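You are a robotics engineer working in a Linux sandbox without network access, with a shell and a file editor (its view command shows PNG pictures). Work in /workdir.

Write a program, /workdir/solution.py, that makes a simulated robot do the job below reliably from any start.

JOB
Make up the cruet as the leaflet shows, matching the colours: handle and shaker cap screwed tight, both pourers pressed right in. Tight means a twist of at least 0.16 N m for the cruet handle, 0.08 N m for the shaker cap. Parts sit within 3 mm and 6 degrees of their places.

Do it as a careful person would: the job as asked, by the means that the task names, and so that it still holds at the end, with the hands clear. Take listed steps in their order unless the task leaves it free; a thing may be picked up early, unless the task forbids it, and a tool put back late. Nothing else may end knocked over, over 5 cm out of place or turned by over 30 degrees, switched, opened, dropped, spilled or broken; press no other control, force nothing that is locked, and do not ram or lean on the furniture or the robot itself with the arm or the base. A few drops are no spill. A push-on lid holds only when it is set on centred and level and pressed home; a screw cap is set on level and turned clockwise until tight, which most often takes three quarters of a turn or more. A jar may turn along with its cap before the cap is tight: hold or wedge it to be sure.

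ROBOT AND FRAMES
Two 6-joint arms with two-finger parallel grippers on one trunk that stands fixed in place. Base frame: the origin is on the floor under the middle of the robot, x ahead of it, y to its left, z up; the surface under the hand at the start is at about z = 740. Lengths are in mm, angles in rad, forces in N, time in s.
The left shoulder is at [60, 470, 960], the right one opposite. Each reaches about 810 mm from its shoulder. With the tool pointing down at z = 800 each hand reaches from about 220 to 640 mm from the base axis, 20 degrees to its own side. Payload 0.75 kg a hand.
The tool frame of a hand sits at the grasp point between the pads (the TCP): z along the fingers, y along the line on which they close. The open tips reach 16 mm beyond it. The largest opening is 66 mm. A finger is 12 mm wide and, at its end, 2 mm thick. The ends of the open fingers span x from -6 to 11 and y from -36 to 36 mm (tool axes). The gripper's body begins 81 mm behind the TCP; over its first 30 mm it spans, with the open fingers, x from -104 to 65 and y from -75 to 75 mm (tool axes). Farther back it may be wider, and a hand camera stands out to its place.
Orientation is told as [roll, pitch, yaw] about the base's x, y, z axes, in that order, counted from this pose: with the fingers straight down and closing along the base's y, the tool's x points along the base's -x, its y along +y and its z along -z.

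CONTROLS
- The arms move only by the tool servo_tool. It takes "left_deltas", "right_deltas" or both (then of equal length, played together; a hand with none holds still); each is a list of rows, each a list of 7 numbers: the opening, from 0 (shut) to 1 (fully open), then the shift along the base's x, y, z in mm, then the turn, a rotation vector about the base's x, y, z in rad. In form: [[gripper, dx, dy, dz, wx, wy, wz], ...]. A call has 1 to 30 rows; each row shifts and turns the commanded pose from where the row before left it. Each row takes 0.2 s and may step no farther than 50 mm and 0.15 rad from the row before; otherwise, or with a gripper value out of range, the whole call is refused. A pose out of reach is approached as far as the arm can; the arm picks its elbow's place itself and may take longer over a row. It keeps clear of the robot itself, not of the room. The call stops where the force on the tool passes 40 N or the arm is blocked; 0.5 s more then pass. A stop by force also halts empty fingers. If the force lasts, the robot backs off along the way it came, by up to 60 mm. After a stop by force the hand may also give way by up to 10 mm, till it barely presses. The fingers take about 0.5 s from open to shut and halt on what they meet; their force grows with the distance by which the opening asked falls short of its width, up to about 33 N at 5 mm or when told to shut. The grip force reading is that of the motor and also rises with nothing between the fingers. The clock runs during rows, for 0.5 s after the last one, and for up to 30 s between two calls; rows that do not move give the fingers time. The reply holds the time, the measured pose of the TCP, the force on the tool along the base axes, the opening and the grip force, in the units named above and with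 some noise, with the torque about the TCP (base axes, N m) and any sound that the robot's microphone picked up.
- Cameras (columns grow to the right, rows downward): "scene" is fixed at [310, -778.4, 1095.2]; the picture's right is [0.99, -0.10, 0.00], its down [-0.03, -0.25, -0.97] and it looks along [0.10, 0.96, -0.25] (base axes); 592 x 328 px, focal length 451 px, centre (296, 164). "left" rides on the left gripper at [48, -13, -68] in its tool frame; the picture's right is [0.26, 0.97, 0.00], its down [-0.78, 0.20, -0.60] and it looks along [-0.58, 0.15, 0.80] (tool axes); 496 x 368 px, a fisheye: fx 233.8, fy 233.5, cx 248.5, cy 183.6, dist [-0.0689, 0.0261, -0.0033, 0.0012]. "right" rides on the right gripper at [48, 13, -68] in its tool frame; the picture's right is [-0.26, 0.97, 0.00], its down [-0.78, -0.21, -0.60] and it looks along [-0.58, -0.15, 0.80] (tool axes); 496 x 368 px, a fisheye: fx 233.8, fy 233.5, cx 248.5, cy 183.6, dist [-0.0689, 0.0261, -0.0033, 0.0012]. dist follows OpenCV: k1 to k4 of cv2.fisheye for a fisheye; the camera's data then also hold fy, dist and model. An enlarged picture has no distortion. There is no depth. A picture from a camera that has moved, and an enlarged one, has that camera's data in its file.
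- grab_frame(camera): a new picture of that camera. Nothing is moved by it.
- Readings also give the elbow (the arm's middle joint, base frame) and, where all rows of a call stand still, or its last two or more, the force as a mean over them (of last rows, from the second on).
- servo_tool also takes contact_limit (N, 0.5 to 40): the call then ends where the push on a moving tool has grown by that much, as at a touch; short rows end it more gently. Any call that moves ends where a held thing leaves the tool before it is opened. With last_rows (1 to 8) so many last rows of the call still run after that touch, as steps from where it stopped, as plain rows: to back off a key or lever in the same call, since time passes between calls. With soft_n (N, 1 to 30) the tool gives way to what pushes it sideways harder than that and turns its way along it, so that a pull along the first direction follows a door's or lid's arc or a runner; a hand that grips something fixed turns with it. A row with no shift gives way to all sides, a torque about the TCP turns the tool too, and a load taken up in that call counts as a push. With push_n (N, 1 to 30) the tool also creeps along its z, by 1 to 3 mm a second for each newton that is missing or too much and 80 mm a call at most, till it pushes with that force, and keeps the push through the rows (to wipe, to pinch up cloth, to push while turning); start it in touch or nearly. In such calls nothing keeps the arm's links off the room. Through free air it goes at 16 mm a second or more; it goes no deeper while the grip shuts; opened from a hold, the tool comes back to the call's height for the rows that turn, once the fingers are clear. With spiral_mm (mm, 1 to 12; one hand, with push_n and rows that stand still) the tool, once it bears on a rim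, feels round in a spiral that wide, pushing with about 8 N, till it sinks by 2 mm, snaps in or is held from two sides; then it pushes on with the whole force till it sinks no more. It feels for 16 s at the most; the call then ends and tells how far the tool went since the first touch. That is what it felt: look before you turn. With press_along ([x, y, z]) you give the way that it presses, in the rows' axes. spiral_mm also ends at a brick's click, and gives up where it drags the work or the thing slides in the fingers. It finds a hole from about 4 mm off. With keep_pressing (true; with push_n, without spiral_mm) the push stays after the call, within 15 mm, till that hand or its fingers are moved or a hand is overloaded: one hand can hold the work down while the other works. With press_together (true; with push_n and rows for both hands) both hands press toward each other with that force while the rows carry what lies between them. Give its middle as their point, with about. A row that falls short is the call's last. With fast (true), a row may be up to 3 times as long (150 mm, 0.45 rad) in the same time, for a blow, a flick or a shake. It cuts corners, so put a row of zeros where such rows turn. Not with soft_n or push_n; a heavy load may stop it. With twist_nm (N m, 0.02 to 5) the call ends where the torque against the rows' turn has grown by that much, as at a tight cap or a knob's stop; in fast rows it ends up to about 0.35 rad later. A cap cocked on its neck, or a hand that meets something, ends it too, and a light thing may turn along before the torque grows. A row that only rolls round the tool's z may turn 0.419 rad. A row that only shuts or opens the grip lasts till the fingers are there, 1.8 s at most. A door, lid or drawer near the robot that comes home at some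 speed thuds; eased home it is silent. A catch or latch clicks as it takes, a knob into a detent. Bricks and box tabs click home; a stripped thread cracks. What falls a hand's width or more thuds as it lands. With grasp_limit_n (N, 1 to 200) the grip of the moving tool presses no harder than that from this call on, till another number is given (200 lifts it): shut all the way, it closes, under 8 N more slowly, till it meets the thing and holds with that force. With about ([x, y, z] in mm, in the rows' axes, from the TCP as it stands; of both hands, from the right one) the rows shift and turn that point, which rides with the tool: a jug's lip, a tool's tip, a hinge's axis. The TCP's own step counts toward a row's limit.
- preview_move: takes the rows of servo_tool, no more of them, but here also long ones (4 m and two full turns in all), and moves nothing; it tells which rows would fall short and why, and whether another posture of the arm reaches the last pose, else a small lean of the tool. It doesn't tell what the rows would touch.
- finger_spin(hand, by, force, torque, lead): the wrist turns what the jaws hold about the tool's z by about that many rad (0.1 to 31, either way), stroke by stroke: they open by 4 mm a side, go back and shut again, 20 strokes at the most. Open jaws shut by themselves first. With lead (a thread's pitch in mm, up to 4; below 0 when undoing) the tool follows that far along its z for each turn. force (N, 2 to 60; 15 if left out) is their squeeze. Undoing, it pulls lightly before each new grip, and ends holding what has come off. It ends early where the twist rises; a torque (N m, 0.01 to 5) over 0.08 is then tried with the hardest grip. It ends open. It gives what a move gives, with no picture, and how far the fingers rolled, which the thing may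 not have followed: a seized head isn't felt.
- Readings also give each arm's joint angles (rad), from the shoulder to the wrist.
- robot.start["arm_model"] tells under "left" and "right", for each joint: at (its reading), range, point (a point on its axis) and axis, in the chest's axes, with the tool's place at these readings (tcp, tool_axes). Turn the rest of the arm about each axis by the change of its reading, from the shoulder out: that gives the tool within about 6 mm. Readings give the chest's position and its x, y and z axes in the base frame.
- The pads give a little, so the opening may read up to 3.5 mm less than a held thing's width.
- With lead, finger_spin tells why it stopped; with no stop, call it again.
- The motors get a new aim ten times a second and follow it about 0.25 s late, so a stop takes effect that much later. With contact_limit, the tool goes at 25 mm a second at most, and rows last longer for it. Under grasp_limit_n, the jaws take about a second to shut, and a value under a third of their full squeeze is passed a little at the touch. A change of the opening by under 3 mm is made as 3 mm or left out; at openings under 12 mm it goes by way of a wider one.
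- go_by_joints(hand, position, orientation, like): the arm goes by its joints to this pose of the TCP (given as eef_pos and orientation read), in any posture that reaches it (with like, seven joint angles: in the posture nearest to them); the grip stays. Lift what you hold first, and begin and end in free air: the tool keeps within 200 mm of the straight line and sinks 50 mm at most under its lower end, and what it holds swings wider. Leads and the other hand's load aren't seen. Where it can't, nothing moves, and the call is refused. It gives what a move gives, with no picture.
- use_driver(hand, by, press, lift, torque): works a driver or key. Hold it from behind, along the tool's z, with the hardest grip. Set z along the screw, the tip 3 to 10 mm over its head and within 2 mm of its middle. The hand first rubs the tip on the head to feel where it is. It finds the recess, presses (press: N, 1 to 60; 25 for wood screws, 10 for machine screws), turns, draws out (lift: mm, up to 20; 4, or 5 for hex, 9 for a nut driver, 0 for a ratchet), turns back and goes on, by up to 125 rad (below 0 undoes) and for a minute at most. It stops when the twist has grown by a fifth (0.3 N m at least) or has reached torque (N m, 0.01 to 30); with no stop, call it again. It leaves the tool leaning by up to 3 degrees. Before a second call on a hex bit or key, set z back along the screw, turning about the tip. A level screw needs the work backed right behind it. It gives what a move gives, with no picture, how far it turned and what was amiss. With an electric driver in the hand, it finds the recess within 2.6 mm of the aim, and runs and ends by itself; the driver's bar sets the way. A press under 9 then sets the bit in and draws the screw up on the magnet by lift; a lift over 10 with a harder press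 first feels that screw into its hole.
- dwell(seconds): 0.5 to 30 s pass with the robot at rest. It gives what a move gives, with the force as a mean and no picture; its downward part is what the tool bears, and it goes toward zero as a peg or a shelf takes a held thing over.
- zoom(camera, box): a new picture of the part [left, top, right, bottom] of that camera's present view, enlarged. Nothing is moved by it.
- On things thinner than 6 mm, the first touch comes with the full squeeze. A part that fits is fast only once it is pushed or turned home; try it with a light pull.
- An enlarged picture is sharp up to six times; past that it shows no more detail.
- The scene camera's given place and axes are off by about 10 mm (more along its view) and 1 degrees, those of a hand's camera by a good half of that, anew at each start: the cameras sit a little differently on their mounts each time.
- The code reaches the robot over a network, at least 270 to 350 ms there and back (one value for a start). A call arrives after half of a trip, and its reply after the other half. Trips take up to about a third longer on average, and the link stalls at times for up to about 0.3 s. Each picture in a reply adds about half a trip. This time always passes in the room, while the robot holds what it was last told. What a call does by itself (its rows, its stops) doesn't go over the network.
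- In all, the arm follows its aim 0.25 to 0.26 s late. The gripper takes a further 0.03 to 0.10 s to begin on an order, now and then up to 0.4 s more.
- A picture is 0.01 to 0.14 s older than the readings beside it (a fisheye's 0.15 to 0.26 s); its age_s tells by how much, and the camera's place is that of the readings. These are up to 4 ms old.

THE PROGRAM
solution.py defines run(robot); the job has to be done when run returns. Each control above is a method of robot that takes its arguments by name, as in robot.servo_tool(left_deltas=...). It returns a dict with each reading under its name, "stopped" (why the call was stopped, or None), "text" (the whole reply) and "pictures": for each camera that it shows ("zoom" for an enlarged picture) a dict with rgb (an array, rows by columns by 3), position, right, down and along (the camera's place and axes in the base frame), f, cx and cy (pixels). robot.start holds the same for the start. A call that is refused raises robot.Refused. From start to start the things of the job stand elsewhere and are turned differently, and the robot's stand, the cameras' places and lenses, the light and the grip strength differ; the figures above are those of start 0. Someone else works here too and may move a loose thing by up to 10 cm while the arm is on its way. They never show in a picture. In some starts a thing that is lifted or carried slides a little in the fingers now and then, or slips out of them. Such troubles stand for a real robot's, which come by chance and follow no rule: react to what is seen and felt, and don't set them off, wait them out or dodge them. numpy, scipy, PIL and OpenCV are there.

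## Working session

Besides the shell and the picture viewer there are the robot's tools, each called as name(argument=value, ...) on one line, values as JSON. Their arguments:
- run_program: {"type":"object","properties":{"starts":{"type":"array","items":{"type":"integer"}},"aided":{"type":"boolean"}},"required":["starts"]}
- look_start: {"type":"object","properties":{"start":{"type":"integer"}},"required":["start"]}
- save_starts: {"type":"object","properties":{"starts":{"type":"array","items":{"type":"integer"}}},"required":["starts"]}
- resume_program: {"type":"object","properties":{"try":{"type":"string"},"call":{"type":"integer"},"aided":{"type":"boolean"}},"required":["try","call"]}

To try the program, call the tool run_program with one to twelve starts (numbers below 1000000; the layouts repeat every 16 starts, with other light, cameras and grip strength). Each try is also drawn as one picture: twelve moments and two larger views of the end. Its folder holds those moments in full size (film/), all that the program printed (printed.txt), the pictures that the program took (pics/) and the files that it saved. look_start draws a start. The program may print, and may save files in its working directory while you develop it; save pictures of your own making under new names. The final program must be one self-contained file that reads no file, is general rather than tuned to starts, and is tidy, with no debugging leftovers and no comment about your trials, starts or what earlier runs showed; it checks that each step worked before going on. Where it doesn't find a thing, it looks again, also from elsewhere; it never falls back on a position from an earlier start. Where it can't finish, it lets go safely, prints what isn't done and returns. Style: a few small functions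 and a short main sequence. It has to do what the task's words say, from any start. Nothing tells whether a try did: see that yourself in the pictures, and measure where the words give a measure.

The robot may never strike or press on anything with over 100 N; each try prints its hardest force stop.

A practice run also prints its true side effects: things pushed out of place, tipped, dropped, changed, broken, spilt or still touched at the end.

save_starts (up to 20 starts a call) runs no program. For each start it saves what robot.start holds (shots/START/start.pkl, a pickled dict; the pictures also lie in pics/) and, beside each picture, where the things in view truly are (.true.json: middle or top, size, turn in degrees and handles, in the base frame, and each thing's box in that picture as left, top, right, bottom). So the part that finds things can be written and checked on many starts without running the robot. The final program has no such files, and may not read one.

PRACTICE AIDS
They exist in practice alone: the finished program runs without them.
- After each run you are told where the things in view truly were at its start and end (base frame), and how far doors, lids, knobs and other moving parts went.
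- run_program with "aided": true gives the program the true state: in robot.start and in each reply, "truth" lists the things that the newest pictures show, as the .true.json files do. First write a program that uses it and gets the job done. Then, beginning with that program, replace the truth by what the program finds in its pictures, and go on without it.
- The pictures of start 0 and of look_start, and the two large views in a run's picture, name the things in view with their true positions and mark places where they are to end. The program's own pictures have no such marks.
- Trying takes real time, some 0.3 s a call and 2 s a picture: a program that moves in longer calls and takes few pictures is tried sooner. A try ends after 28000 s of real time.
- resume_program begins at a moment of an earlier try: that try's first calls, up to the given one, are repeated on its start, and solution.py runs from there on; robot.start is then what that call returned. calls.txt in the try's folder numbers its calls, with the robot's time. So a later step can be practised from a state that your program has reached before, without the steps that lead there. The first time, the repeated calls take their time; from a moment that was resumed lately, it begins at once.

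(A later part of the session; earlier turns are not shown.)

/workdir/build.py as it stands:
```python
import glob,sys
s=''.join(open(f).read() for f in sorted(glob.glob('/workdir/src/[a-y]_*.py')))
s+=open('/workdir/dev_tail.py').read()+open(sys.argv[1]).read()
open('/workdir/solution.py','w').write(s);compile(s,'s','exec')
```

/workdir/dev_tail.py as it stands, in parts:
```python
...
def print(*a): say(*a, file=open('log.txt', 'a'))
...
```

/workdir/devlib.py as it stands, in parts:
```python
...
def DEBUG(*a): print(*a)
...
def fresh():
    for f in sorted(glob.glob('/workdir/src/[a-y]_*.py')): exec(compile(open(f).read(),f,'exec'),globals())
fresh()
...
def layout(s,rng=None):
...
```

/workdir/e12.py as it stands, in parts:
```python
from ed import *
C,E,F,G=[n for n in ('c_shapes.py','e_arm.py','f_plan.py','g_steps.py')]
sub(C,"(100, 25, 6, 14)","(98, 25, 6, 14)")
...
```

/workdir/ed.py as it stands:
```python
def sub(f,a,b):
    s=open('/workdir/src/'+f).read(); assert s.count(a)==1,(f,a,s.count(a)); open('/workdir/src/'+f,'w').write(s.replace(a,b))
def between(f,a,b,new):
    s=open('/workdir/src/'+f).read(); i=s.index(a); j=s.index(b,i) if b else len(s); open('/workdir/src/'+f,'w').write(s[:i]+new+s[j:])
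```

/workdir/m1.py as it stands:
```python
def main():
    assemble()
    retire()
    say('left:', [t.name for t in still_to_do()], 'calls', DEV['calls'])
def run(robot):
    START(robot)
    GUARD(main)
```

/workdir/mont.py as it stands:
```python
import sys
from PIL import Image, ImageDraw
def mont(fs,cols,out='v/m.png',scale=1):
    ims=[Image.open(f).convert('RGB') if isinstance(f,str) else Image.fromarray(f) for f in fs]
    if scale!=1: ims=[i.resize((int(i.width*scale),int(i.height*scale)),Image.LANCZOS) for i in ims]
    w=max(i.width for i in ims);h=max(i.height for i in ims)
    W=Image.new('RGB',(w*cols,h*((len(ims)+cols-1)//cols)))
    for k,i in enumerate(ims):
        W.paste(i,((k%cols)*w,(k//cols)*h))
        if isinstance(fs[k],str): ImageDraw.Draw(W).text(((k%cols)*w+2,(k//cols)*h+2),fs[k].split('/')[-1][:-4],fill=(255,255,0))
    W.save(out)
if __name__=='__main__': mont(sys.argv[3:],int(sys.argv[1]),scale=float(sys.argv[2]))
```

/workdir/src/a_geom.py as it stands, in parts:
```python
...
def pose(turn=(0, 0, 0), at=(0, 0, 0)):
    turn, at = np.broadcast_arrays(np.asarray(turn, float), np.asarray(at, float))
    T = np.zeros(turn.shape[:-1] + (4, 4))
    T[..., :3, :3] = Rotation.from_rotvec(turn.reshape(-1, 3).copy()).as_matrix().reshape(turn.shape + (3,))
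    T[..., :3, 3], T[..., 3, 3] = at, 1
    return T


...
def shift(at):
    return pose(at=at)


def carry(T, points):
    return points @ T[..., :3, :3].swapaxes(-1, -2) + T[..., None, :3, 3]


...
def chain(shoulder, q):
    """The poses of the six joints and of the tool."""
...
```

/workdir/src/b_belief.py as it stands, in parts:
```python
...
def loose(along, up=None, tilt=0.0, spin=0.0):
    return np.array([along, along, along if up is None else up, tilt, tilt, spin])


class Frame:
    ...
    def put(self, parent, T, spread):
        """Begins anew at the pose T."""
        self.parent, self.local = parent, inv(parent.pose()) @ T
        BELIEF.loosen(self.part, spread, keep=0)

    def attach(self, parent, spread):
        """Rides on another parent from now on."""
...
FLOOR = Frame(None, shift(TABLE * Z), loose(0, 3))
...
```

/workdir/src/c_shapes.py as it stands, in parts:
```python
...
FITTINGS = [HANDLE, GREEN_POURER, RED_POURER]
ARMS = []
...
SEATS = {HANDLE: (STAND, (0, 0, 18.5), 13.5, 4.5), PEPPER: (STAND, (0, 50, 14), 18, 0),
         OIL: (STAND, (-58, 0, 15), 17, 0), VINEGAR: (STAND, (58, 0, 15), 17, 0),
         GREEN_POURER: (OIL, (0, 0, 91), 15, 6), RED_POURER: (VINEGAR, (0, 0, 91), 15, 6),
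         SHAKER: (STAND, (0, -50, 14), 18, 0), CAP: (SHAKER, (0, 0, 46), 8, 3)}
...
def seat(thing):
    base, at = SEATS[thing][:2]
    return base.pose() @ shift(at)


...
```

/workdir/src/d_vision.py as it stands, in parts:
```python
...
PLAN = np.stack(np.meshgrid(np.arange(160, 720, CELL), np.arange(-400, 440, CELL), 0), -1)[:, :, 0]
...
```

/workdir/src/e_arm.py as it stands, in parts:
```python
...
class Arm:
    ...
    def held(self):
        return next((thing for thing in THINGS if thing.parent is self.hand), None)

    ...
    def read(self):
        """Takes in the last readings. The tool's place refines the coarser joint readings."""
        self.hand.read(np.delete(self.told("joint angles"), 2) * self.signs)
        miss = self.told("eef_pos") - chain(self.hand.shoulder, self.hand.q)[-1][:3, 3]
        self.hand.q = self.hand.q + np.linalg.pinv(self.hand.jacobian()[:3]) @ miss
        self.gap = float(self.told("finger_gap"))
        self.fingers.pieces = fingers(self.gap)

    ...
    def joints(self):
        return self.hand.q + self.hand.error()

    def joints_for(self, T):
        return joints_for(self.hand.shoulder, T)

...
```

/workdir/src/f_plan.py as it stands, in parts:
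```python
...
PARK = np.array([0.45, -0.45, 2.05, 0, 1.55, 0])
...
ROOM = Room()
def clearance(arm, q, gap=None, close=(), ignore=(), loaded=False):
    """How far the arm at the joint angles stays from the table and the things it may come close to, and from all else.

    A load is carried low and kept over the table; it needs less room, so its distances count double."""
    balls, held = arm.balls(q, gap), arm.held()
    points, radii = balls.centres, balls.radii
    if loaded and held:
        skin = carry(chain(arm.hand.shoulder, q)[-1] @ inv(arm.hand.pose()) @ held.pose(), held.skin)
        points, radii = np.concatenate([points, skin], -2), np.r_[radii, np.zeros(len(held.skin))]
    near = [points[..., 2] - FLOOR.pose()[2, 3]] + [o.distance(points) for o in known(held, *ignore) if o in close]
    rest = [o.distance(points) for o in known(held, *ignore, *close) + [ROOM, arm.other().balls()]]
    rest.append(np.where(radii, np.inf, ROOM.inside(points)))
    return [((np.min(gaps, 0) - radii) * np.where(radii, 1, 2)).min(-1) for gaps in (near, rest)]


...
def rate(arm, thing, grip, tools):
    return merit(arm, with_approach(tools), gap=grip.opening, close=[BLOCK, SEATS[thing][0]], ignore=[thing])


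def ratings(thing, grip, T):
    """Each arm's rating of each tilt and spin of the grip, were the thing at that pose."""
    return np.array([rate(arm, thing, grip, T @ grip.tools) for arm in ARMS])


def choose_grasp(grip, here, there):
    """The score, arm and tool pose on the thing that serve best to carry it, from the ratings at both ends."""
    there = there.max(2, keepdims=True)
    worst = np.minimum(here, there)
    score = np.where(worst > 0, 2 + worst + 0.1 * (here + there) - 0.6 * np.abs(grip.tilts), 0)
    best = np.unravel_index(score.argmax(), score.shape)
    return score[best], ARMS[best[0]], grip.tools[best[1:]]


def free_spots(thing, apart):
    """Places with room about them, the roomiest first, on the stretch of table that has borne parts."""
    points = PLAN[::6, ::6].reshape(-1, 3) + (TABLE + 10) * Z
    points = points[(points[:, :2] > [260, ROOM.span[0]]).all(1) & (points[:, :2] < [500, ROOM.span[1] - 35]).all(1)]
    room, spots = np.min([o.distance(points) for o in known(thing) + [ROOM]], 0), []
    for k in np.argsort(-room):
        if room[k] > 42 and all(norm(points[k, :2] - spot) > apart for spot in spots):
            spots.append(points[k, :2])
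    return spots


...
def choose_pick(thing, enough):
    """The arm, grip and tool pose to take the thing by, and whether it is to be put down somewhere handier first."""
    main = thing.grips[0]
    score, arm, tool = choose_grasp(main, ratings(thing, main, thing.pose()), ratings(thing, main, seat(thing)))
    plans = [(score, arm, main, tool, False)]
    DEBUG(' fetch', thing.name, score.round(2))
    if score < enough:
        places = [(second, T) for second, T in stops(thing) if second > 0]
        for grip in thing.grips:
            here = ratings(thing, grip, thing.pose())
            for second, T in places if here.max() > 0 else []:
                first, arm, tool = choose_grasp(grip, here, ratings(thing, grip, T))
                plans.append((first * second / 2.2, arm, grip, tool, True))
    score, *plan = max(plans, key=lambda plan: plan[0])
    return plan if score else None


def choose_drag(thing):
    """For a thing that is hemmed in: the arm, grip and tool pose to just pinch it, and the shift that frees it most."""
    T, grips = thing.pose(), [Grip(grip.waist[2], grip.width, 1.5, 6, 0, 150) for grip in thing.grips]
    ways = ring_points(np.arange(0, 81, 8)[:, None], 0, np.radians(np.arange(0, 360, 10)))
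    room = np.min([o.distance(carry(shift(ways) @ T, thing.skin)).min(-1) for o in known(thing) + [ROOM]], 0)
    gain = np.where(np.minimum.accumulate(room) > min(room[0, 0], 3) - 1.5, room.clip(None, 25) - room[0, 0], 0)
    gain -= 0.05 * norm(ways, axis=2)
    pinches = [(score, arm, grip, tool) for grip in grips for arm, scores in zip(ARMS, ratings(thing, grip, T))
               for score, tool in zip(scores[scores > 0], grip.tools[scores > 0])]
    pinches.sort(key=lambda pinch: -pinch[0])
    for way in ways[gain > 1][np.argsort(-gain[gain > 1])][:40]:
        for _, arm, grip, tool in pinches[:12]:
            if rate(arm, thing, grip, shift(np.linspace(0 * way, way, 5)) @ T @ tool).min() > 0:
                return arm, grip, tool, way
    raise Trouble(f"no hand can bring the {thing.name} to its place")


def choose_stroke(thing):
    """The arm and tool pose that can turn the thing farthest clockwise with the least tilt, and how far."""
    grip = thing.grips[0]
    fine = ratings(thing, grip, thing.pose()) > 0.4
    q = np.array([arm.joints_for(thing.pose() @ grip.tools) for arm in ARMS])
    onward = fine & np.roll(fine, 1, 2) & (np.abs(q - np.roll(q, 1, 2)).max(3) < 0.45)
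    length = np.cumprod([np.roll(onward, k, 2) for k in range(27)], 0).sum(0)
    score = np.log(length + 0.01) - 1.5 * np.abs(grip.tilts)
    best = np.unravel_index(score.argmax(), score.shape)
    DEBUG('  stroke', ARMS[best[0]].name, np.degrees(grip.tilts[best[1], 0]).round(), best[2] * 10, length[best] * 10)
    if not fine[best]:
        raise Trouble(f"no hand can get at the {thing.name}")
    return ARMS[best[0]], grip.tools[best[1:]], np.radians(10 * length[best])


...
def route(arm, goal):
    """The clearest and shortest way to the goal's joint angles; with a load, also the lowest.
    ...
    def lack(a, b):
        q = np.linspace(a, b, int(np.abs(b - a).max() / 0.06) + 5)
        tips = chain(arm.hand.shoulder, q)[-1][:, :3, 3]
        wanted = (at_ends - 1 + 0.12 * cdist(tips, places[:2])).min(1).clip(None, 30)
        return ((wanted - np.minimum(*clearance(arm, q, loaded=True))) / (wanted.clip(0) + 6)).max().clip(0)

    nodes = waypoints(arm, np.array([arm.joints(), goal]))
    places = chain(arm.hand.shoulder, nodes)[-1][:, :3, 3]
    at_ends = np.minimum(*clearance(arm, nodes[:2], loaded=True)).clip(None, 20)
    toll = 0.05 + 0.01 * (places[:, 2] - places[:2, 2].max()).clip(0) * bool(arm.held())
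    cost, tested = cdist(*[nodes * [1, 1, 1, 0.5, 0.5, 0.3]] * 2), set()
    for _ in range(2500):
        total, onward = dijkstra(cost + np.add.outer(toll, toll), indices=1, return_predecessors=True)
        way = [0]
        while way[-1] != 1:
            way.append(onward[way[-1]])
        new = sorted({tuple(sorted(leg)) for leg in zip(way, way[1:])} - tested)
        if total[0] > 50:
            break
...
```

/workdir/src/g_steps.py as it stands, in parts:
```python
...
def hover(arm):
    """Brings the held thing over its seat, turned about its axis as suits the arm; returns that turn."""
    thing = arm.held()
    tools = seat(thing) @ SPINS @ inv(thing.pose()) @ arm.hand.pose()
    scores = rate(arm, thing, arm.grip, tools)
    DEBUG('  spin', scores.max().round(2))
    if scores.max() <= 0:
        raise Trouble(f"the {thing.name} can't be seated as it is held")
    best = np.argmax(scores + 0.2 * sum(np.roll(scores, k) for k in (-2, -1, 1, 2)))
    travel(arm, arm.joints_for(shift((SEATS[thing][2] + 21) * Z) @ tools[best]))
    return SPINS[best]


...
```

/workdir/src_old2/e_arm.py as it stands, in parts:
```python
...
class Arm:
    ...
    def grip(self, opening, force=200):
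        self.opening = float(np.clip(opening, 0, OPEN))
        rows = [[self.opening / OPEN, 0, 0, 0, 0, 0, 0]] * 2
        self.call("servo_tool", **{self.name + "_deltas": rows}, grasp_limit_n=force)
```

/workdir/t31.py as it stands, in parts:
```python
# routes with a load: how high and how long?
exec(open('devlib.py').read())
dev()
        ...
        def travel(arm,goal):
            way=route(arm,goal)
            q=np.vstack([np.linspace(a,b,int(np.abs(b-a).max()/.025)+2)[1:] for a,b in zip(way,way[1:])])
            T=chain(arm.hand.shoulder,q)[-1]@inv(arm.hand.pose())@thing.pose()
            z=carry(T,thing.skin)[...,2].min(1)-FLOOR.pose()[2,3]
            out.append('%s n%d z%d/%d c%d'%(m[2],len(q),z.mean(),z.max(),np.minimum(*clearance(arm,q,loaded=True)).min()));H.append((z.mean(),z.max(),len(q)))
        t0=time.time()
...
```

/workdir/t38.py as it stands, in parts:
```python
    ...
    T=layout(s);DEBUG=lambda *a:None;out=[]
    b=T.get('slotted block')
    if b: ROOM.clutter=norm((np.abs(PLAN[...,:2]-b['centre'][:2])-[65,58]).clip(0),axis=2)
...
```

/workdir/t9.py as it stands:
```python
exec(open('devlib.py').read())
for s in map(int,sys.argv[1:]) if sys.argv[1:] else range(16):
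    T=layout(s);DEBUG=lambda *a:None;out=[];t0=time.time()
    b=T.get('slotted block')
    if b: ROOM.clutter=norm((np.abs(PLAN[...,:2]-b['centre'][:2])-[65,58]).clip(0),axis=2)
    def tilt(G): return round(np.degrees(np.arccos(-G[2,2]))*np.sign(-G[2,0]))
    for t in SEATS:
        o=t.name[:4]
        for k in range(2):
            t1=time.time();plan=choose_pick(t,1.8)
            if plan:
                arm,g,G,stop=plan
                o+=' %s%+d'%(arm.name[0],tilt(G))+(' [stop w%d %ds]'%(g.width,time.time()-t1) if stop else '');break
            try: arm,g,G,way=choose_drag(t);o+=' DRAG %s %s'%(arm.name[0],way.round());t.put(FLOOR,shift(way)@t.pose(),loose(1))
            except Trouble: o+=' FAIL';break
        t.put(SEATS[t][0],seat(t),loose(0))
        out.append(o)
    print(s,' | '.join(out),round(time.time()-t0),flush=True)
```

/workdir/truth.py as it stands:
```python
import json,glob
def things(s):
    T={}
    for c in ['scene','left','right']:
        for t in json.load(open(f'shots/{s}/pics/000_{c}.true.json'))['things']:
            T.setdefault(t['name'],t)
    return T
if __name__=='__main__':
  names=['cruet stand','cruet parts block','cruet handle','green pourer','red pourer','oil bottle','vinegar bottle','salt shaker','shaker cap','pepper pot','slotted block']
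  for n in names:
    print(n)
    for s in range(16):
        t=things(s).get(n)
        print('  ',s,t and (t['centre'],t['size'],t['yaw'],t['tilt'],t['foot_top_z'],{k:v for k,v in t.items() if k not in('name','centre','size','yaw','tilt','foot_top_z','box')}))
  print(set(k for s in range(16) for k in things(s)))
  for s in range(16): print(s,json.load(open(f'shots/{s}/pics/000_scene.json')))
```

```bash
cd /workdir; cat > t39.py <<'E'
# plan pick and loaded route on the 16 layouts: how high and how long?
exec(open('devlib.py').read())
H={}
for s in map(int,sys.argv[1:]) if sys.argv[1:] else range(16):
    T=layout(s);DEBUG=lambda *a:None;out=[]
    b=T.get('slotted block')
    if b: ROOM.clutter=norm((np.abs(PLAN[...,:2]-b['centre'][:2])-[65,58]).clip(0),axis=2)
    def tilt(G): return round(np.degrees(np.arccos(-G[2,2]))*np.sign(-G[2,0]))
    def travel(arm,goal):
        way=route(arm,goal)
        q=np.vstack([np.linspace(a,b,int(np.abs(b-a).max()/.025)+2)[1:] for a,b in zip(way,way[1:])])
        P=chain(arm.hand.shoulder,q)[-1]@inv(arm.hand.pose())@t.pose()
        z=carry(P,t.skin)[...,2].min(1)-FLOOR.pose()[2,3]
        out[-1]+=' n%d z%d/%d c%d'%(len(q),z.mean(),z.max(),np.minimum(*clearance(arm,q,loaded=True)).min());H.setdefault(t.name,[]).append((z.mean(),z.max(),len(q),(z>70).sum()))
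    for t in SEATS:
        if t not in FITTINGS or os.environ.get('F'):
            plan=choose_pick(t,0.1);out.append(t.name[:3]);t0=time.time()
            if plan and not plan[3]:
                arm,g,G,_=plan;arm.grip=g;arm.gap=g.width;out[-1]+=' %s%+d'%(arm.name[0],tilt(G))
                arm.hand.q=arm.joints_for(t.pose()@G);t.attach(arm.hand,loose(0));arm.hand.q=arm.joints_for(shift((34 if t in FITTINGS else 18)*Z)@arm.hand.pose())
                try: hover(arm)
                except Trouble as e: out[-1]+=' '+str(e)
                arm.hand.q=PARK*arm.signs;arm.gap=66
                if time.time()-t0>3: out[-1]+=' %ds'%(time.time()-t0)
        t.put(SEATS[t][0],seat(t),loose(0))
    print(s,' | '.join(out),flush=True)
for k,v in H.items(): print(k,np.mean(v,0).round())
E
time python3 t39.py
```

```text
0 pep r-55 n43 z54/59 c12 | oil l+0 n73 z48/52 c29 | vin r+10 n128 z39/52 c26 | sal l-20 n98 z65/158 c8 7s | sha l+15 n53 z71/89 c24
1 pep r-35 n158 z40/70 c12 | oil l+0 n120 z41/53 c25 | vin r+5 n58 z41/52 c27 | sal l-20 n96 z147/296 c8 11s | sha l+15 n159 z96/135 c23 4s
2 pep r+30 n35 z35/53 c13 | oil l+0 n119 z47/53 c29 | vin r+0 n36 z39/52 c29 | sal l-20 n35 z53/68 c8 | sha l+15 n152 z65/91 c22
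3 pep r+35 n129 z27/59 c12 | oil l+0 n121 z41/53 c26 | vin r+0 n15 z40/53 c29 | sal l-20 n44 z52/57 c8 | sha l+15 n170 z123/141 c24 12s
4 pep r+50 n158 z59/124 c15 4s | oil l+0 n17 z42/53 c29 | vin r-5 n209 z40/53 c27 | sal l-20 n60 z43/53 c8 | sha l+15 n156 z57/88 c22
5 pep r-50 n69 z47/56 c15 | oil l+0 n20 z46/52 c28 | vin r+10 n53 z38/53 c25 | sal l-20 n89 z151/239 c8 12s | sha l+15 n64 z61/94 c24
6 pep l+35 n79 z78/127 c12 5s | oil l+0 n25 z45/52 c29 | vin r+20 n87 z47/54 c22 | sal l-20 n31 z41/52 c8 | sha l+15 n70 z63/90 c23
7 pep l+40 n100 z172/306 c18 17s | oil l+0 n92 z48/52 c29 | vin r+0 n141 z47/53 c26 | sal l-20 n158 z66/85 c8 5s | sha l+15 n175 z66/97 c22 3s
8 pep r+50 n58 z49/60 c15 | oil l+0 n117 z41/53 c24 | vin r+10 n23 z40/52 c24 | sal l-20 n35 z39/53 c8 | sha l+15 n150 z92/110 c24 3s
9 pep r+30 n56 z62/71 c13 | oil l+0 n74 z41/53 c29 | vin r+0 n37 z47/53 c29 | sal l-20 n50 z44/56 c8 | sha l+15 n181 z70/97 c24
10 pep l+45 n158 z125/261 c16 24s | oil l+0 n46 z43/60 c27 | vin r-5 n130 z47/52 c30 | sal l-20 n169 z48/68 c8 5s | sha l+15 n51 z80/89 c24
11 pep l-15 n171 z55/74 c9 4s | oil l+0 n54 z47/52 c29 | vin r+10 n68 z35/53 c27 | sal l-20 n115 z52/73 c8 3s | sha l+15 n159 z53/97 c22
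12 pep r+50 n50 z63/76 c15 | oil l-10 n195 z81/132 c25 13s | vin r-15 n105 z39/53 c20 | sal | sha r+30 n62 z187/332 c12 9s
13 pep l-25 n184 z29/59 c19 3s | oil l+0 n45 z41/53 c23 | vin r-15 n204 z31/52 c22 | sal l-20 n120 z71/91 c8 8s | sha l+15 n183 z103/132 c24 7s
14 pep l-15 n41 z66/96 c9 | oil l+0 n50 z30/53 c29 | vin r-15 n126 z41/52 c24 | sal l-20 n99 z78/97 c8 7s | sha l+15 n67 z58/94 c21
15 pep r+60 n206 z73/134 c13 17s | oil l+10 n30 z47/53 c30 | vin r+10 n49 z40/53 c26 | sal l-20 n51 z42/54 c8 | sha l+15 n165 z58/90 c12
pepper pot [ 65. 106. 106.  31.]
oil bottle [46. 58. 75.  8.]
vinegar bottle [41. 53. 92.  0.]
salt shaker [ 67. 100.  83.  25.]
shaker cap [ 82. 117. 126.  78.]
real	5m53.897s
user	5m54.770s
sys	0m10.292s
```

```bash
cd /workdir; cat > e13.py <<'E'
from ed import *
F,G='f_plan.py','g_steps.py'
between(F,"def ratings(","def free_spots",'''def ratings(thing, grip, T):
    """Each arm's rating of each tilt and spin of the grip, were the thing at that pose, and its joint angles there."""
    tools = T @ grip.tools
    return np.array([rate(arm, thing, grip, tools) for arm in ARMS]), np.array([arm.joints_for(tools) for arm in ARMS])


def effort(a, b):
    """How long the way between joint angles is."""
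    return norm((a - b) * [1, 1, 1, 0.5, 0.5, 0.3], axis=-1)


def choose_grasp(grip, here, there):
    """The score, arm and tool pose on the thing that serve best for a short carry, from the ratings at both ends."""
    first, last, way = here[0][..., None], there[0][:, :, None], effort(here[1][:, :, :, None], there[1][:, :, None])
    worst = np.minimum(first, last)
    score = np.where(worst > 0, 2 + worst + 0.1 * (first + last) - 0.6 * np.abs(grip.tilts[..., None]), 0)
    best = np.unravel_index(np.where(worst > 0, score - 0.25 * way, -np.inf).argmax(), score.shape)
    return score[best], ARMS[best[0]], grip.tools[best[1:3]]


''')
sub(F,"places if here.max() > 0 else []","places if here[0].max() > 0 else []")
sub(F,"zip(ARMS, ratings(thing, grip, T))","zip(ARMS, ratings(thing, grip, T)[0])")
sub(F,'''    fine = ratings(thing, grip, thing.pose()) > 0.4
    q = np.array([arm.joints_for(thing.pose() @ grip.tools) for arm in ARMS])
''','''    scores, q = ratings(thing, grip, thing.pose())
    fine = scores > 0.4
''')
sub(F,"cost, tested = cdist(*[nodes * [1, 1, 1, 0.5, 0.5, 0.3]] * 2), set()","cost, tested = effort(nodes[:, None], nodes), set()")
sub(G,'''    best = np.argmax(scores + 0.2 * sum(np.roll(scores, k) for k in (-2, -1, 1, 2)))
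''','''    ease = 0.2 * sum(np.roll(scores, k) for k in (-2, -1, 1, 2)) - 0.4 * effort(arm.joints(), arm.joints_for(tools))
    best = np.argmax(np.where(scores > 0, scores + ease, -np.inf))
''')
E
python3 e13.py; (python3 t39.py 0 1 2 3 4 5 6 7 > v/a.txt & python3 t39.py 8 9 10 11 12 13 14 15 > v/b.txt; wait); cat v/a.txt v/b.txt
```

```text
0 pep r-55 n43 z54/59 c12 | oil l+0 n143 z48/53 c29 | vin r-10 n78 z40/53 c28 | sal l-20 n55 z40/53 c8 | sha l+15 n53 z71/89 c24
1 pep r-35 n158 z40/70 c12 3s | oil l+0 n141 z41/53 c24 | vin r+5 n36 z41/53 c27 | sal l-20 n43 z76/106 c8 5s | sha l+15 n84 z85/97 c24
2 pep r-30 n49 z29/53 c13 | oil l+0 n140 z47/52 c29 | vin r+0 n36 z39/53 c29 | sal l-20 n55 z63/91 c8 | sha l+15 n142 z54/97 c20
8 pep l+40 n79 z69/93 c11 3s | oil l+0 n145 z41/52 c24 | vin r-10 n27 z47/53 c32 | sal l-20 n29 z40/53 c8 | sha l+15 n63 z60/94 c23
9 pep r-30 n73 z74/88 c13 | oil l+0 n60 z41/52 c29 | vin r+0 n13 z43/53 c29 | sal l-20 n72 z82/146 c8 10s | sha l-25 n80 z57/97 c16
10 pep l-40 n133 z108/210 c11 13s | oil l+0 n137 z42/53 c25 | vin r-5 n17 z43/53 c28 | sal l-20 n38 z55/63 c8 | sha l+15 n58 z74/95 c24
11 pep l+30 n56 z99/131 c13 6s | oil l+0 n141 z47/53 c29 | vin r-10 n68 z34/53 c25 | sal l-20 n72 z34/56 c8 | sha l-20 n68 z65/107 c18
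12 pep r+50 n50 z63/76 c15 | oil l-10 n209 z74/129 c30 22s | vin r-15 n66 z42/53 c20 | sal | sha r+30 n120 z283/449 c11 8s
13 pep l-30 n70 z42/59 c14 | oil l+0 n143 z41/53 c24 | vin r-15 n15 z36/52 c27 | sal l+30 n28 z59/77 c23 | sha l-20 n95 z100/132 c16 6s
14 pep l-15 n41 z66/96 c9 | oil l+0 n145 z43/53 c24 | vin r-15 n79 z43/53 c27 | sal l-20 n44 z67/106 c8 | sha l+15 n67 z58/94 c21
15 pep r+60 n35 z61/87 c13 | oil l-10 n23 z41/53 c24 | vin r-10 n39 z40/52 c26 | sal l-25 n33 z46/53 c12 | sha r+15 n44 z79/89 c23
pepper pot [ 73. 105.  67.  33.]
oil bottle [ 47.  63. 125.  14.]
vinegar bottle [42. 53. 40.  0.]
salt shaker [55. 80. 45.  9.]
shaker cap [ 98. 145.  74.  49.]/workdir/t39.py:8: RuntimeWarning: invalid value encountered in arccos
  def tilt(G): return round(np.degrees(np.arccos(-G[2,2]))*np.sign(-G[2,0]))
Traceback (most recent call last):
  File "/workdir/t39.py", line 19, in <module>
    arm,g,G,_=plan;arm.grip=g;arm.gap=g.width;out[-1]+=' %s%+d'%(arm.name[0],tilt(G))
                                                                             ~~~~^^^
  File "/workdir/t39.py", line 8, in tilt
    def tilt(G): return round(np.degrees(np.arccos(-G[2,2]))*np.sign(-G[2,0]))
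                        ~~~~~^^^^^^^^^^^^^^^^^^^^^^^^^^^^^^^^^^^^^^^^^^^^^^^^^
ValueError: cannot convert float NaN to integer
```

```bash
cd /workdir; sed -i 's/np.arccos(-G\[2,2\])/np.arccos(np.clip(-G[2,2],-1,1))/' t39.py; cat > t40.py <<'E'
exec(open('devlib.py').read())
s=int(sys.argv[1]);T=layout(s);DEBUG=lambda *a:None
for t in SEATS:
    if t.name.startswith(sys.argv[2]):
        arm,g,G,_=choose_pick(t,0.1);k=ARMS.index(arm)
        here,there=ratings(t,g,t.pose()),ratings(t,g,seat(t))
        i=np.unravel_index(np.abs(g.tools-G).sum((2,3)).argmin(),g.tools.shape[:2]);print(i,np.degrees(g.tilts[i[0]]),t.pose()[:3,3],seat(t)[:3,3])
        for j in range(36): print('*' if j==i[1] else ' ',here[0][k,i[0],j].round(2),here[1][k,i[0],j].round(2),'   ',there[0][k,i[0],j].round(2),there[1][k,i[0],j].round(2))
        break
    t.put(SEATS[t][0],seat(t),loose(0))
E
python3 t40.py 1 oil
```

```text
(np.int64(22), np.int64(3)) [0.] [481. 235. 740.] [358.06842192 142.5676768  755.        ]
  1.0 [-0.5   0.57  1.46  0.    1.11 -2.07]     1.0 [-0.84  0.44  1.63 -0.    1.07  0.85]
  1.0 [-0.5   0.57  1.47  0.    1.11 -2.25]     1.0 [-0.84  0.44  1.63 -0.    1.07  0.68]
  1.0 [-0.5   0.57  1.47  0.    1.11 -2.42]     1.0 [-0.84  0.44  1.63 -0.    1.07  0.51]
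* 1.0 [-0.51  0.56  1.47  0.    1.11 -2.6 ]     0.41 [-0.83  0.44  1.62 -0.    1.07  0.33]
  1.0 [-0.51  0.56  1.47  0.    1.11 -2.78]     -0.45 [-0.83  0.44  1.62 -0.    1.07  0.16]
  0.4 [-0.51  0.56  1.47  0.    1.11 -2.95]     -1.2 [-0.83  0.44  1.62  0.    1.08 -0.01]
  -0.31 [-0.51  0.56  1.47  0.    1.11 -3.13]     -1.69 [-0.83  0.44  1.62  0.    1.07 -0.19]
  0.28 [-0.51  0.56  1.47 -0.    1.11  2.98]     -1.71 [-0.83  0.44  1.62  0.    1.07 -0.36]
  0.98 [-0.51  0.56  1.47 -0.    1.11  2.8 ]     -1.26 [-0.83  0.44  1.63  0.    1.07 -0.53]
  1.0 [-0.51  0.56  1.47 -0.    1.11  2.63]     -1.3 [-0.83  0.44  1.63  0.    1.07 -0.71]
  1.0 [-0.51  0.56  1.47 -0.    1.11  2.45]     -1.26 [-0.83  0.44  1.63  0.    1.07 -0.88]
  1.0 [-0.51  0.57  1.47 -0.    1.11  2.28]     -1.71 [-0.83  0.44  1.63  0.    1.07 -1.05]
  1.0 [-0.52  0.57  1.46 -0.    1.11  2.1 ]     -1.69 [-0.82  0.44  1.63  0.    1.07 -1.23]
  1.0 [-0.52  0.57  1.46 -0.    1.11  1.93]     -1.2 [-0.82  0.43  1.64  0.    1.07 -1.4 ]
  1.0 [-0.52  0.57  1.46 -0.    1.11  1.75]     -0.45 [-0.82  0.43  1.64  0.    1.07 -1.57]
  1.0 [-0.52  0.57  1.45 -0.    1.12  1.58]     -0.01 [-0.82  0.43  1.64  0.    1.07 -1.75]
  1.0 [-0.52  0.57  1.45 -0.    1.12  1.4 ]     -0.09 [-0.82  0.43  1.65  0.    1.07 -1.92]
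  1.0 [-0.52  0.58  1.45 -0.    1.12  1.23]     -0.09 [-0.83  0.43  1.65  0.    1.06 -2.1 ]
  1.0 [-0.52  0.58  1.44 -0.    1.12  1.06]     -0.06 [-0.83  0.43  1.65  0.    1.06 -2.27]
  1.0 [-0.51  0.58  1.44 -0.    1.12  0.88]     0.37 [-0.83  0.43  1.65  0.    1.06 -2.45]
  1.0 [-0.51  0.58  1.44 -0.    1.12  0.71]     1.0 [-0.83  0.42  1.66  0.    1.06 -2.63]
  1.0 [-0.51  0.58  1.44 -0.    1.12  0.53]     0.41 [-0.83  0.42  1.66  0.    1.06 -2.8 ]
  1.0 [-0.51  0.58  1.43 -0.    1.12  0.36]     -0.45 [-0.83  0.42  1.66  0.    1.06 -2.98]
  1.0 [-0.51  0.58  1.43 -0.    1.12  0.19]     -0.32 [-0.83  0.42  1.66 -0.    1.06  3.13]
  1.0 [-0.51  0.58  1.43 -0.    1.12  0.01]     -1.69 [-0.83  0.42  1.66 -0.    1.06  2.95]
  1.0 [-0.51  0.58  1.43  0.    1.12 -0.16]     -1.71 [-0.84  0.42  1.66 -0.    1.06  2.78]
  1.0 [-0.51  0.58  1.43  0.    1.12 -0.33]     -1.26 [-0.84  0.42  1.66 -0.    1.06  2.6 ]
  1.0 [-0.51  0.58  1.44  0.    1.12 -0.51]     -1.3 [-0.84  0.43  1.65 -0.    1.06  2.43]
  1.0 [-0.5   0.58  1.44  0.    1.12 -0.68]     -1.26 [-0.84  0.43  1.65 -0.    1.06  2.25]
  1.0 [-0.5   0.58  1.44  0.    1.12 -0.85]     -1.71 [-0.84  0.43  1.65 -0.    1.06  2.08]
  1.0 [-0.5   0.58  1.44  0.    1.12 -1.03]     -1.69 [-0.84  0.43  1.65 -0.    1.07  1.9 ]
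  1.0 [-0.5   0.58  1.45  0.    1.12 -1.2 ]     -1.2 [-0.84  0.43  1.64 -0.    1.07  1.73]
  1.0 [-0.5   0.58  1.45  0.    1.12 -1.37]     -0.45 [-0.84  0.43  1.64 -0.    1.07  1.55]
  1.0 [-0.5   0.57  1.45  0.    1.12 -1.55]     0.41 [-0.84  0.43  1.64 -0.    1.07  1.38]
  1.0 [-0.5   0.57  1.46  0.    1.11 -1.72]     1.0 [-0.84  0.44  1.63 -0.    1.07  1.2 ]
  1.0 [-0.5   0.57  1.46  0.    1.11 -1.9 ]     1.0 [-0.84  0.44  1.63 -0.    1.07  1.03]
```

```bash
cd /workdir; cat > e14.py <<'E'
from ed import *
F,G='f_plan.py','g_steps.py'
between(F,"def choose_grasp(","def free_spots",'''def steady(scores):
    """Ratings by spin that count in their neighbours."""
    return (scores > 0) * (scores + 0.2 * sum(np.roll(scores.clip(0), k, -1) for k in (-2, -1, 1, 2))) / 1.8


def choose_grasp(grip, here, there):
    """The score, arm and tool pose on the thing that serve best for a short carry, from the ratings at both ends."""
    first, last = here[0][..., None], steady(there[0])[:, :, None]
    worst, way = np.minimum(first, last), effort(here[1][:, :, :, None], there[1][:, :, None])
    score = np.where(worst > 0, 2 + worst + 0.1 * (first + last) - 0.6 * np.abs(grip.tilts[..., None]), 0)
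    best = np.unravel_index(np.where(worst > 0, score - 0.25 * way, -np.inf).argmax(), score.shape)
    return score[best], ARMS[best[0]], grip.tools[best[1:3]]


''')
between(G,"    ease = 0.2 * sum(","    travel(arm, arm.joints_for(shift((SEATS",'''    best = np.argmax(np.where(scores > 0, steady(scores) - 0.25 * effort(arm.joints(), arm.joints_for(tools)), -np.inf))
''')
E
python3 e14.py; (python3 t39.py 0 1 2 3 4 5 6 7 > v/a.txt & python3 t39.py 8 9 10 11 12 13 14 15 > v/b.txt; wait); cat v/a.txt v/b.txt
```

```text
0 pep r-55 n43 z54/59 c12 | oil l+0 n24 z45/53 c29 | vin r+15 n77 z44/53 c30 | sal l-30 n39 z35/54 c15 | sha l+15 n53 z71/89 c24
1 pep r+40 n141 z45/78 c18 3s | oil l+0 n14 z44/52 c29 | vin r+5 n26 z38/53 c24 | sal l-20 n43 z76/106 c8 5s | sha l+15 n84 z85/97 c24
2 pep r+40 n38 z30/55 c18 | oil l+0 n14 z40/53 c26 | vin r+0 n36 z39/52 c29 | sal l+30 n43 z54/77 c23 | sha l+15 n142 z54/97 c20
3 pep l+35 n64 z41/53 c17 | oil l+0 n16 z43/53 c29 | vin r+0 n15 z40/53 c29 | sal l-20 n85 z133/240 c8 8s | sha l+15 n153 z103/141 c24 9s
4 pep r+50 n81 z57/83 c15 | oil l+0 n17 z42/53 c29 | vin r-10 n46 z40/52 c26 | sal l-25 n31 z39/53 c12 | sha l+15 n57 z72/92 c24
5 pep r+50 n47 z50/57 c15 | oil l+0 n20 z46/52 c28 | vin r+15 n74 z45/53 c33 | sal l-25 n76 z174/291 c12 3s | sha l+15 n59 z61/94 c24
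6 pep l+35 n81 z63/107 c12 4s | oil l+0 n12 z40/52 c23 | vin r+20 n59 z45/52 c28 | sal l-30 n35 z41/56 c16 | sha l+15 n39 z73/89 c21
7 pep l+40 n100 z172/306 c18 18s | oil l+0 n16 z43/53 c29 | vin r+0 n14 z41/53 c29 | sal l+35 n40 z44/65 c25 | sha l+15 n161 z82/94 c24 4s
pepper pot [ 65. 100.  74.  20.]
oil bottle [43. 53. 17.  0.]
vinegar bottle [42. 53. 43.  0.]
salt shaker [ 75. 118.  49.  22.]
shaker cap [ 76. 100.  94.  69.]
8 pep l+40 n79 z69/93 c11 3s | oil l+0 n55 z41/53 c24 | vin r+10 n27 z47/52 c26 | sal l-25 n29 z39/52 c12 | sha l+15 n68 z59/94 c23
9 pep r+40 n39 z82/127 c18 | oil l+0 n60 z41/52 c29 | vin r+0 n13 z43/53 c29 | sal l+35 n40 z58/77 c24 | sha l+15 n173 z68/94 c24
10 pep l+45 n125 z106/202 c11 12s | oil l+0 n27 z53/57 c23 | vin r+10 n24 z46/53 c30 | sal l-25 n47 z65/104 c12 | sha l+15 n58 z74/95 c24
11 pep l-15 n93 z76/157 c9 6s | oil l+0 n13 z41/53 c29 | vin r-10 n68 z34/53 c25 | sal l-20 n72 z34/56 c8 | sha l+15 n136 z53/97 c22
12 pep l-35 n90 z190/406 c17 26s | oil l-10 n55 z80/140 c28 7s | vin r-45 n36 z45/54 c24 | sal | sha r+30 n120 z283/449 c11 7s
13 pep l-30 n70 z42/59 c14 | oil l+0 n15 z44/53 c29 | vin r+20 n14 z36/53 c26 | sal l+30 n28 z59/77 c23 | sha l+15 n154 z75/97 c18
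14 pep l-20 n41 z65/100 c14 | oil l+0 n24 z47/53 c28 | vin r+20 n87 z46/53 c29 | sal l+35 n41 z76/106 c17 3s | sha l+15 n67 z58/94 c21
15 pep r+60 n35 z61/87 c13 | oil l-10 n23 z41/53 c24 | vin r-10 n24 z47/53 c34 | sal l-30 n31 z44/56 c15 | sha r+15 n44 z79/89 c23
pepper pot [ 87. 154.  72.  39.]
oil bottle [49. 65. 34.  4.]
vinegar bottle [44. 53. 37.  0.]
salt shaker [54. 76. 41.  9.]
shaker cap [ 94. 139. 102.  55.]
```

```bash
cd /workdir; cat > e15.py <<'E'
from ed import *
F,G='f_plan.py','g_steps.py'
sub(F,".min(1).clip(None, 30)",".min(1).clip(None, 18 if arm.held() else 30)")
sub(F,"np.where(radii, 1, 2)","np.where(radii, 1, 1.4)")
sub(F,"it needs less room, so its distances count double","it needs less room than the hand")
E
python3 e15.py; (python3 t39.py 1 3 5 7 6 > v/a.txt & python3 t39.py 9 10 11 12 14 > v/b.txt; wait); cat v/a.txt v/b.txt
```

```text
1 pep r+40 n124 z29/59 c18 | oil l+0 n14 z44/52 c25 | vin r+5 n26 z38/53 c17 | sal l-20 n42 z71/91 c8 | sha l+15 n79 z80/94 c20
3 pep l+35 n69 z43/57 c16 | oil l+0 n16 z43/53 c26 | vin r+0 n15 z40/53 c20 | sal l-20 n74 z74/91 c8 | sha l+15 n154 z77/97 c23
5 pep r+50 n44 z37/53 c15 | oil l+0 n20 z46/52 c21 | vin r+15 n74 z45/53 c23 | sal l-25 n65 z71/159 c12 | sha l+15 n69 z59/89 c18
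7 pep l+40 n86 z112/161 c19 7s | oil l+0 n16 z43/53 c24 | vin r+0 n14 z41/53 c22 | sal l+35 n41 z42/57 c18 | sha l+15 n154 z50/94 c19
6 pep l+35 n80 z52/74 c12 | oil l+0 n14 z42/52 c24 | vin r+20 n59 z45/52 c20 | sal l-30 n36 z38/52 c17 | sha l+15 n39 z73/89 c19
pepper pot [55. 81. 81. 19.]
oil bottle [44. 53. 16.  0.]
vinegar bottle [42. 53. 38.  0.]
salt shaker [60. 91. 52. 22.]
shaker cap [68. 93. 99. 58.]
9 pep r+40 n40 z65/91 c18 | oil l+0 n60 z41/52 c20 | vin r+0 n13 z43/53 c20 | sal l+35 n34 z53/65 c19 | sha l+15 n167 z49/94 c18
10 pep l+45 n98 z68/93 c9 | oil l+0 n28 z41/53 c17 | vin r+10 n24 z46/53 c22 | sal l-25 n45 z46/56 c12 | sha l+15 n61 z75/88 c18
11 pep l-15 n93 z76/157 c9 5s | oil l+0 n13 z41/53 c22 | vin r-10 n68 z34/53 c17 | sal l-20 n69 z31/54 c8 | sha l+15 n124 z76/88 c20
12 pep l-35 n108 z138/214 c15 10s | oil l-10 n67 z75/133 c20 4s | vin r-45 n36 z39/52 c15 | sal | sha r+30 n71 z178/309 c11 3s
14 pep l-20 n47 z65/96 c14 | oil l+0 n24 z47/53 c26 | vin r+20 n87 z46/53 c20 | sal l+35 n41 z72/91 c17 | sha l+15 n66 z57/94 c21
pepper pot [ 83. 131.  77.  47.]
oil bottle [50. 69. 38.  6.]
vinegar bottle [42. 53. 46.  0.]
salt shaker [51. 67. 47.  6.]
shaker cap [ 88. 135.  98.  60.]
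```

```bash
cd /workdir; (python3 t9.py 0 1 2 3 4 5 6 7 > v/a.txt & python3 t9.py 8 9 10 11 12 13 14 15 > v/b.txt; wait) 2>&1 | tail; cat v/a.txt v/b.txt
```

```text
/workdir/t9.py:6: RuntimeWarning: invalid value encountered in arccos
  def tilt(G): return round(np.degrees(np.arccos(-G[2,2]))*np.sign(-G[2,0]))
Traceback (most recent call last):
  File "/workdir/t9.py", line 13, in <module>
    o+=' %s%+d'%(arm.name[0],tilt(G))+(' [stop w%d %ds]'%(g.width,time.time()-t1) if stop else '');break
                             ~~~~^^^
  File "/workdir/t9.py", line 6, in tilt
    def tilt(G): return round(np.degrees(np.arccos(-G[2,2]))*np.sign(-G[2,0]))
                        ~~~~~^^^^^^^^^^^^^^^^^^^^^^^^^^^^^^^^^^^^^^^^^^^^^^^^^
ValueError: cannot convert float NaN to integer
0 hand l+40 | pepp r-55 | oil  l+0 | vine r+15 | gree l-60 | red  r+105 [stop w14 25s] | salt l-30 | shak l+15 30
1 hand l-20 | pepp r+40 | oil  l+0 | vine r+5 | gree l-65 | red  l-45 | salt l-20 | shak l+15 5
8 hand l+40 | pepp l+40 | oil  l+0 | vine r+10 | gree l-25 | red  r-35 | salt l-25 | shak l+15 4
9 hand r-35 | pepp r+40 | oil  l+0 | vine r+0 | gree l-90 [stop w14 25s] | red  r+75 | salt l+35 | shak l+15 30
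10 hand l-25 | pepp l+45 | oil  l+0 | vine r+10 | gree l-10 | red  r-70 | salt l-25 | shak l+15 4
11 hand l-30 | pepp l-15 | oil  l+0 | vine r-10 | gree l+20 | red  r+75 | salt l-20 | shak l+15 4
12 hand r-30 | pepp l-35 | oil  l-10 | vine r-45 | gree l-105 [stop w14 26s] | red  r-70 | salt l+25 [stop w36 51s] | shak r+30 82
13 hand l-10 | pepp l-30 | oil  l+0 | vine r+20 | gree l-80 | red  l+20 | salt l+30 | shak l+15 7
```

```bash
cd /workdir; sed -i 's/np.arccos(-G\[2,2\])/np.arccos(np.clip(-G[2,2],-1,1))/' t9.py; (python3 t9.py 2 3 4 5 > v/a.txt & python3 t9.py 6 7 14 15 > v/b.txt; wait) 2>&1 | tail; cat v/a.txt v/b.txt
```

```text
2 hand l-25 | pepp r+40 | oil  l+0 | vine r+0 | gree l+90 | red  r-35 | salt l+30 | shak l+15 8
3 hand l-20 | pepp l+35 | oil  l+0 | vine r+0 | gree l+80 [stop w7 18s] | red  r-90 | salt l-20 | shak l+15 25
4 hand l+80 | pepp r+50 | oil  l+0 | vine r-10 | gree l-50 | red  r-70 [stop w7 20s] | salt l-25 | shak l+15 26
5 hand l-25 | pepp r+50 | oil  l+0 | vine r+15 | gree l-10 | red  r-40 | salt l-25 | shak l+15 8
6 hand l-35 | pepp l+35 | oil  l+0 | vine r+20 | gree l-35 | red  DRAG r [-28. -48.   0.] r-55 | salt l-30 | shak l+15 22
7 hand l-20 | pepp l+40 | oil  l+0 | vine r+0 | gree l+85 [stop w14 38s] | red  r-90 | salt l+35 | shak l+15 46
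14 hand l-70 [stop w10 5s] | pepp l-20 | oil  l+0 | vine r+20 | gree l+0 | red  r-35 | salt l+35 | shak l+15 12
15 hand l-40 | pepp r+60 | oil  l-10 | vine r-10 | gree l+65 | red  DRAG r [ -7. -39.   0.] r-50 | salt l-30 | shak r+15 21
```

```bash
cd /workdir; sed 's#/workdir/src/#/workdir/src_old7/#' devlib.py > devlib_old.py; sed 's/devlib.py/devlib_old.py/' t9.py > t9o.py; (python3 t9o.py 15 3 4 > v/a.txt & python3 t9o.py 12 14 > v/b.txt; wait) 2>&1 | tail; cat v/a.txt v/b.txt; grep -h "drag\| pick\|fetch" runs/045_start95/log.txt runs/037_start79/log.txt
```

```text
15 hand l+40 | pepp r+65 | oil  l+10 | vine r+10 | gree l+65 | red  DRAG r [ -7. -39.   0.] r-50 | salt l-20 | shak l+15 20
3 hand l+20 | pepp r+35 | oil  l+0 | vine r+0 | gree l+80 [stop w7 17s] | red  r-90 | salt l-20 | shak l+15 25
4 hand l+80 | pepp r+50 | oil  l+0 | vine r-5 | gree l-35 | red  r-70 [stop w7 18s] | salt l-20 | shak l+15 24
12 hand r-30 | pepp l+40 | oil  l-10 | vine r-15 | gree l+100 [stop w14 38s] | red  r-75 | salt l+20 [stop w36 50s] | shak r+30 95
14 hand l-70 [stop w10 5s] | pepp l-15 | oil  l+0 | vine r-15 | gree l+0 | red  r-35 | salt l-20 | shak l+15 12
 fetch handle 2.73
 pick handle left 31 tilt 45.0
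 fetch pepper pot 2.29
 pick pepper pot right 32 tilt 60.0
 fetch oil bottle 3.1
 pick oil bottle left 25 tilt -10.0
 fetch vinegar bottle 3.1
 pick vinegar bottle right 25 tilt -10.0
 fetch green pourer 2.52
 pick green pourer left 23 tilt 65.0
 fetch green pourer 2.26
 pick green pourer left 23 tilt -90.0
 fetch red pourer 0.0
 drag red pourer right 14 [-14. -38.   0.] [ 0.55  0.29 -0.78]
  dragged 12.3 [ 8.8  6.7 -4.2]
 fetch red pourer 2.31
 pick red pourer right 23 tilt -50.0
 fetch salt shaker 2.99
 pick salt shaker left 36 tilt -20.0
 fetch shaker cap 3.04
 pick shaker cap left 37 tilt 15.0
 fetch handle 2.73
 pick handle left 31 tilt 45.0
 fetch pepper pot 2.62
 pick pepper pot right 32 tilt 55.0
 fetch oil bottle 3.1
 pick oil bottle left 25 tilt -10.0
 fetch vinegar bottle 3.2
 pick vinegar bottle right 25 tilt 0.0
 fetch green pourer 2.52
 pick green pourer left 23 tilt 65.0
 fetch red pourer 0.0
 pick red pourer right 14 tilt -55.0
 fetch red pourer 2.83
 pick red pourer right 23 tilt -35.0
 fetch salt shaker 2.94
 pick salt shaker left 36 tilt -25.0
 fetch shaker cap 3.04
 pick shaker cap left 37 tilt 15.0
```

```bash
cd /workdir; python3 build.py m1.py
```

```text
(no output)
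```

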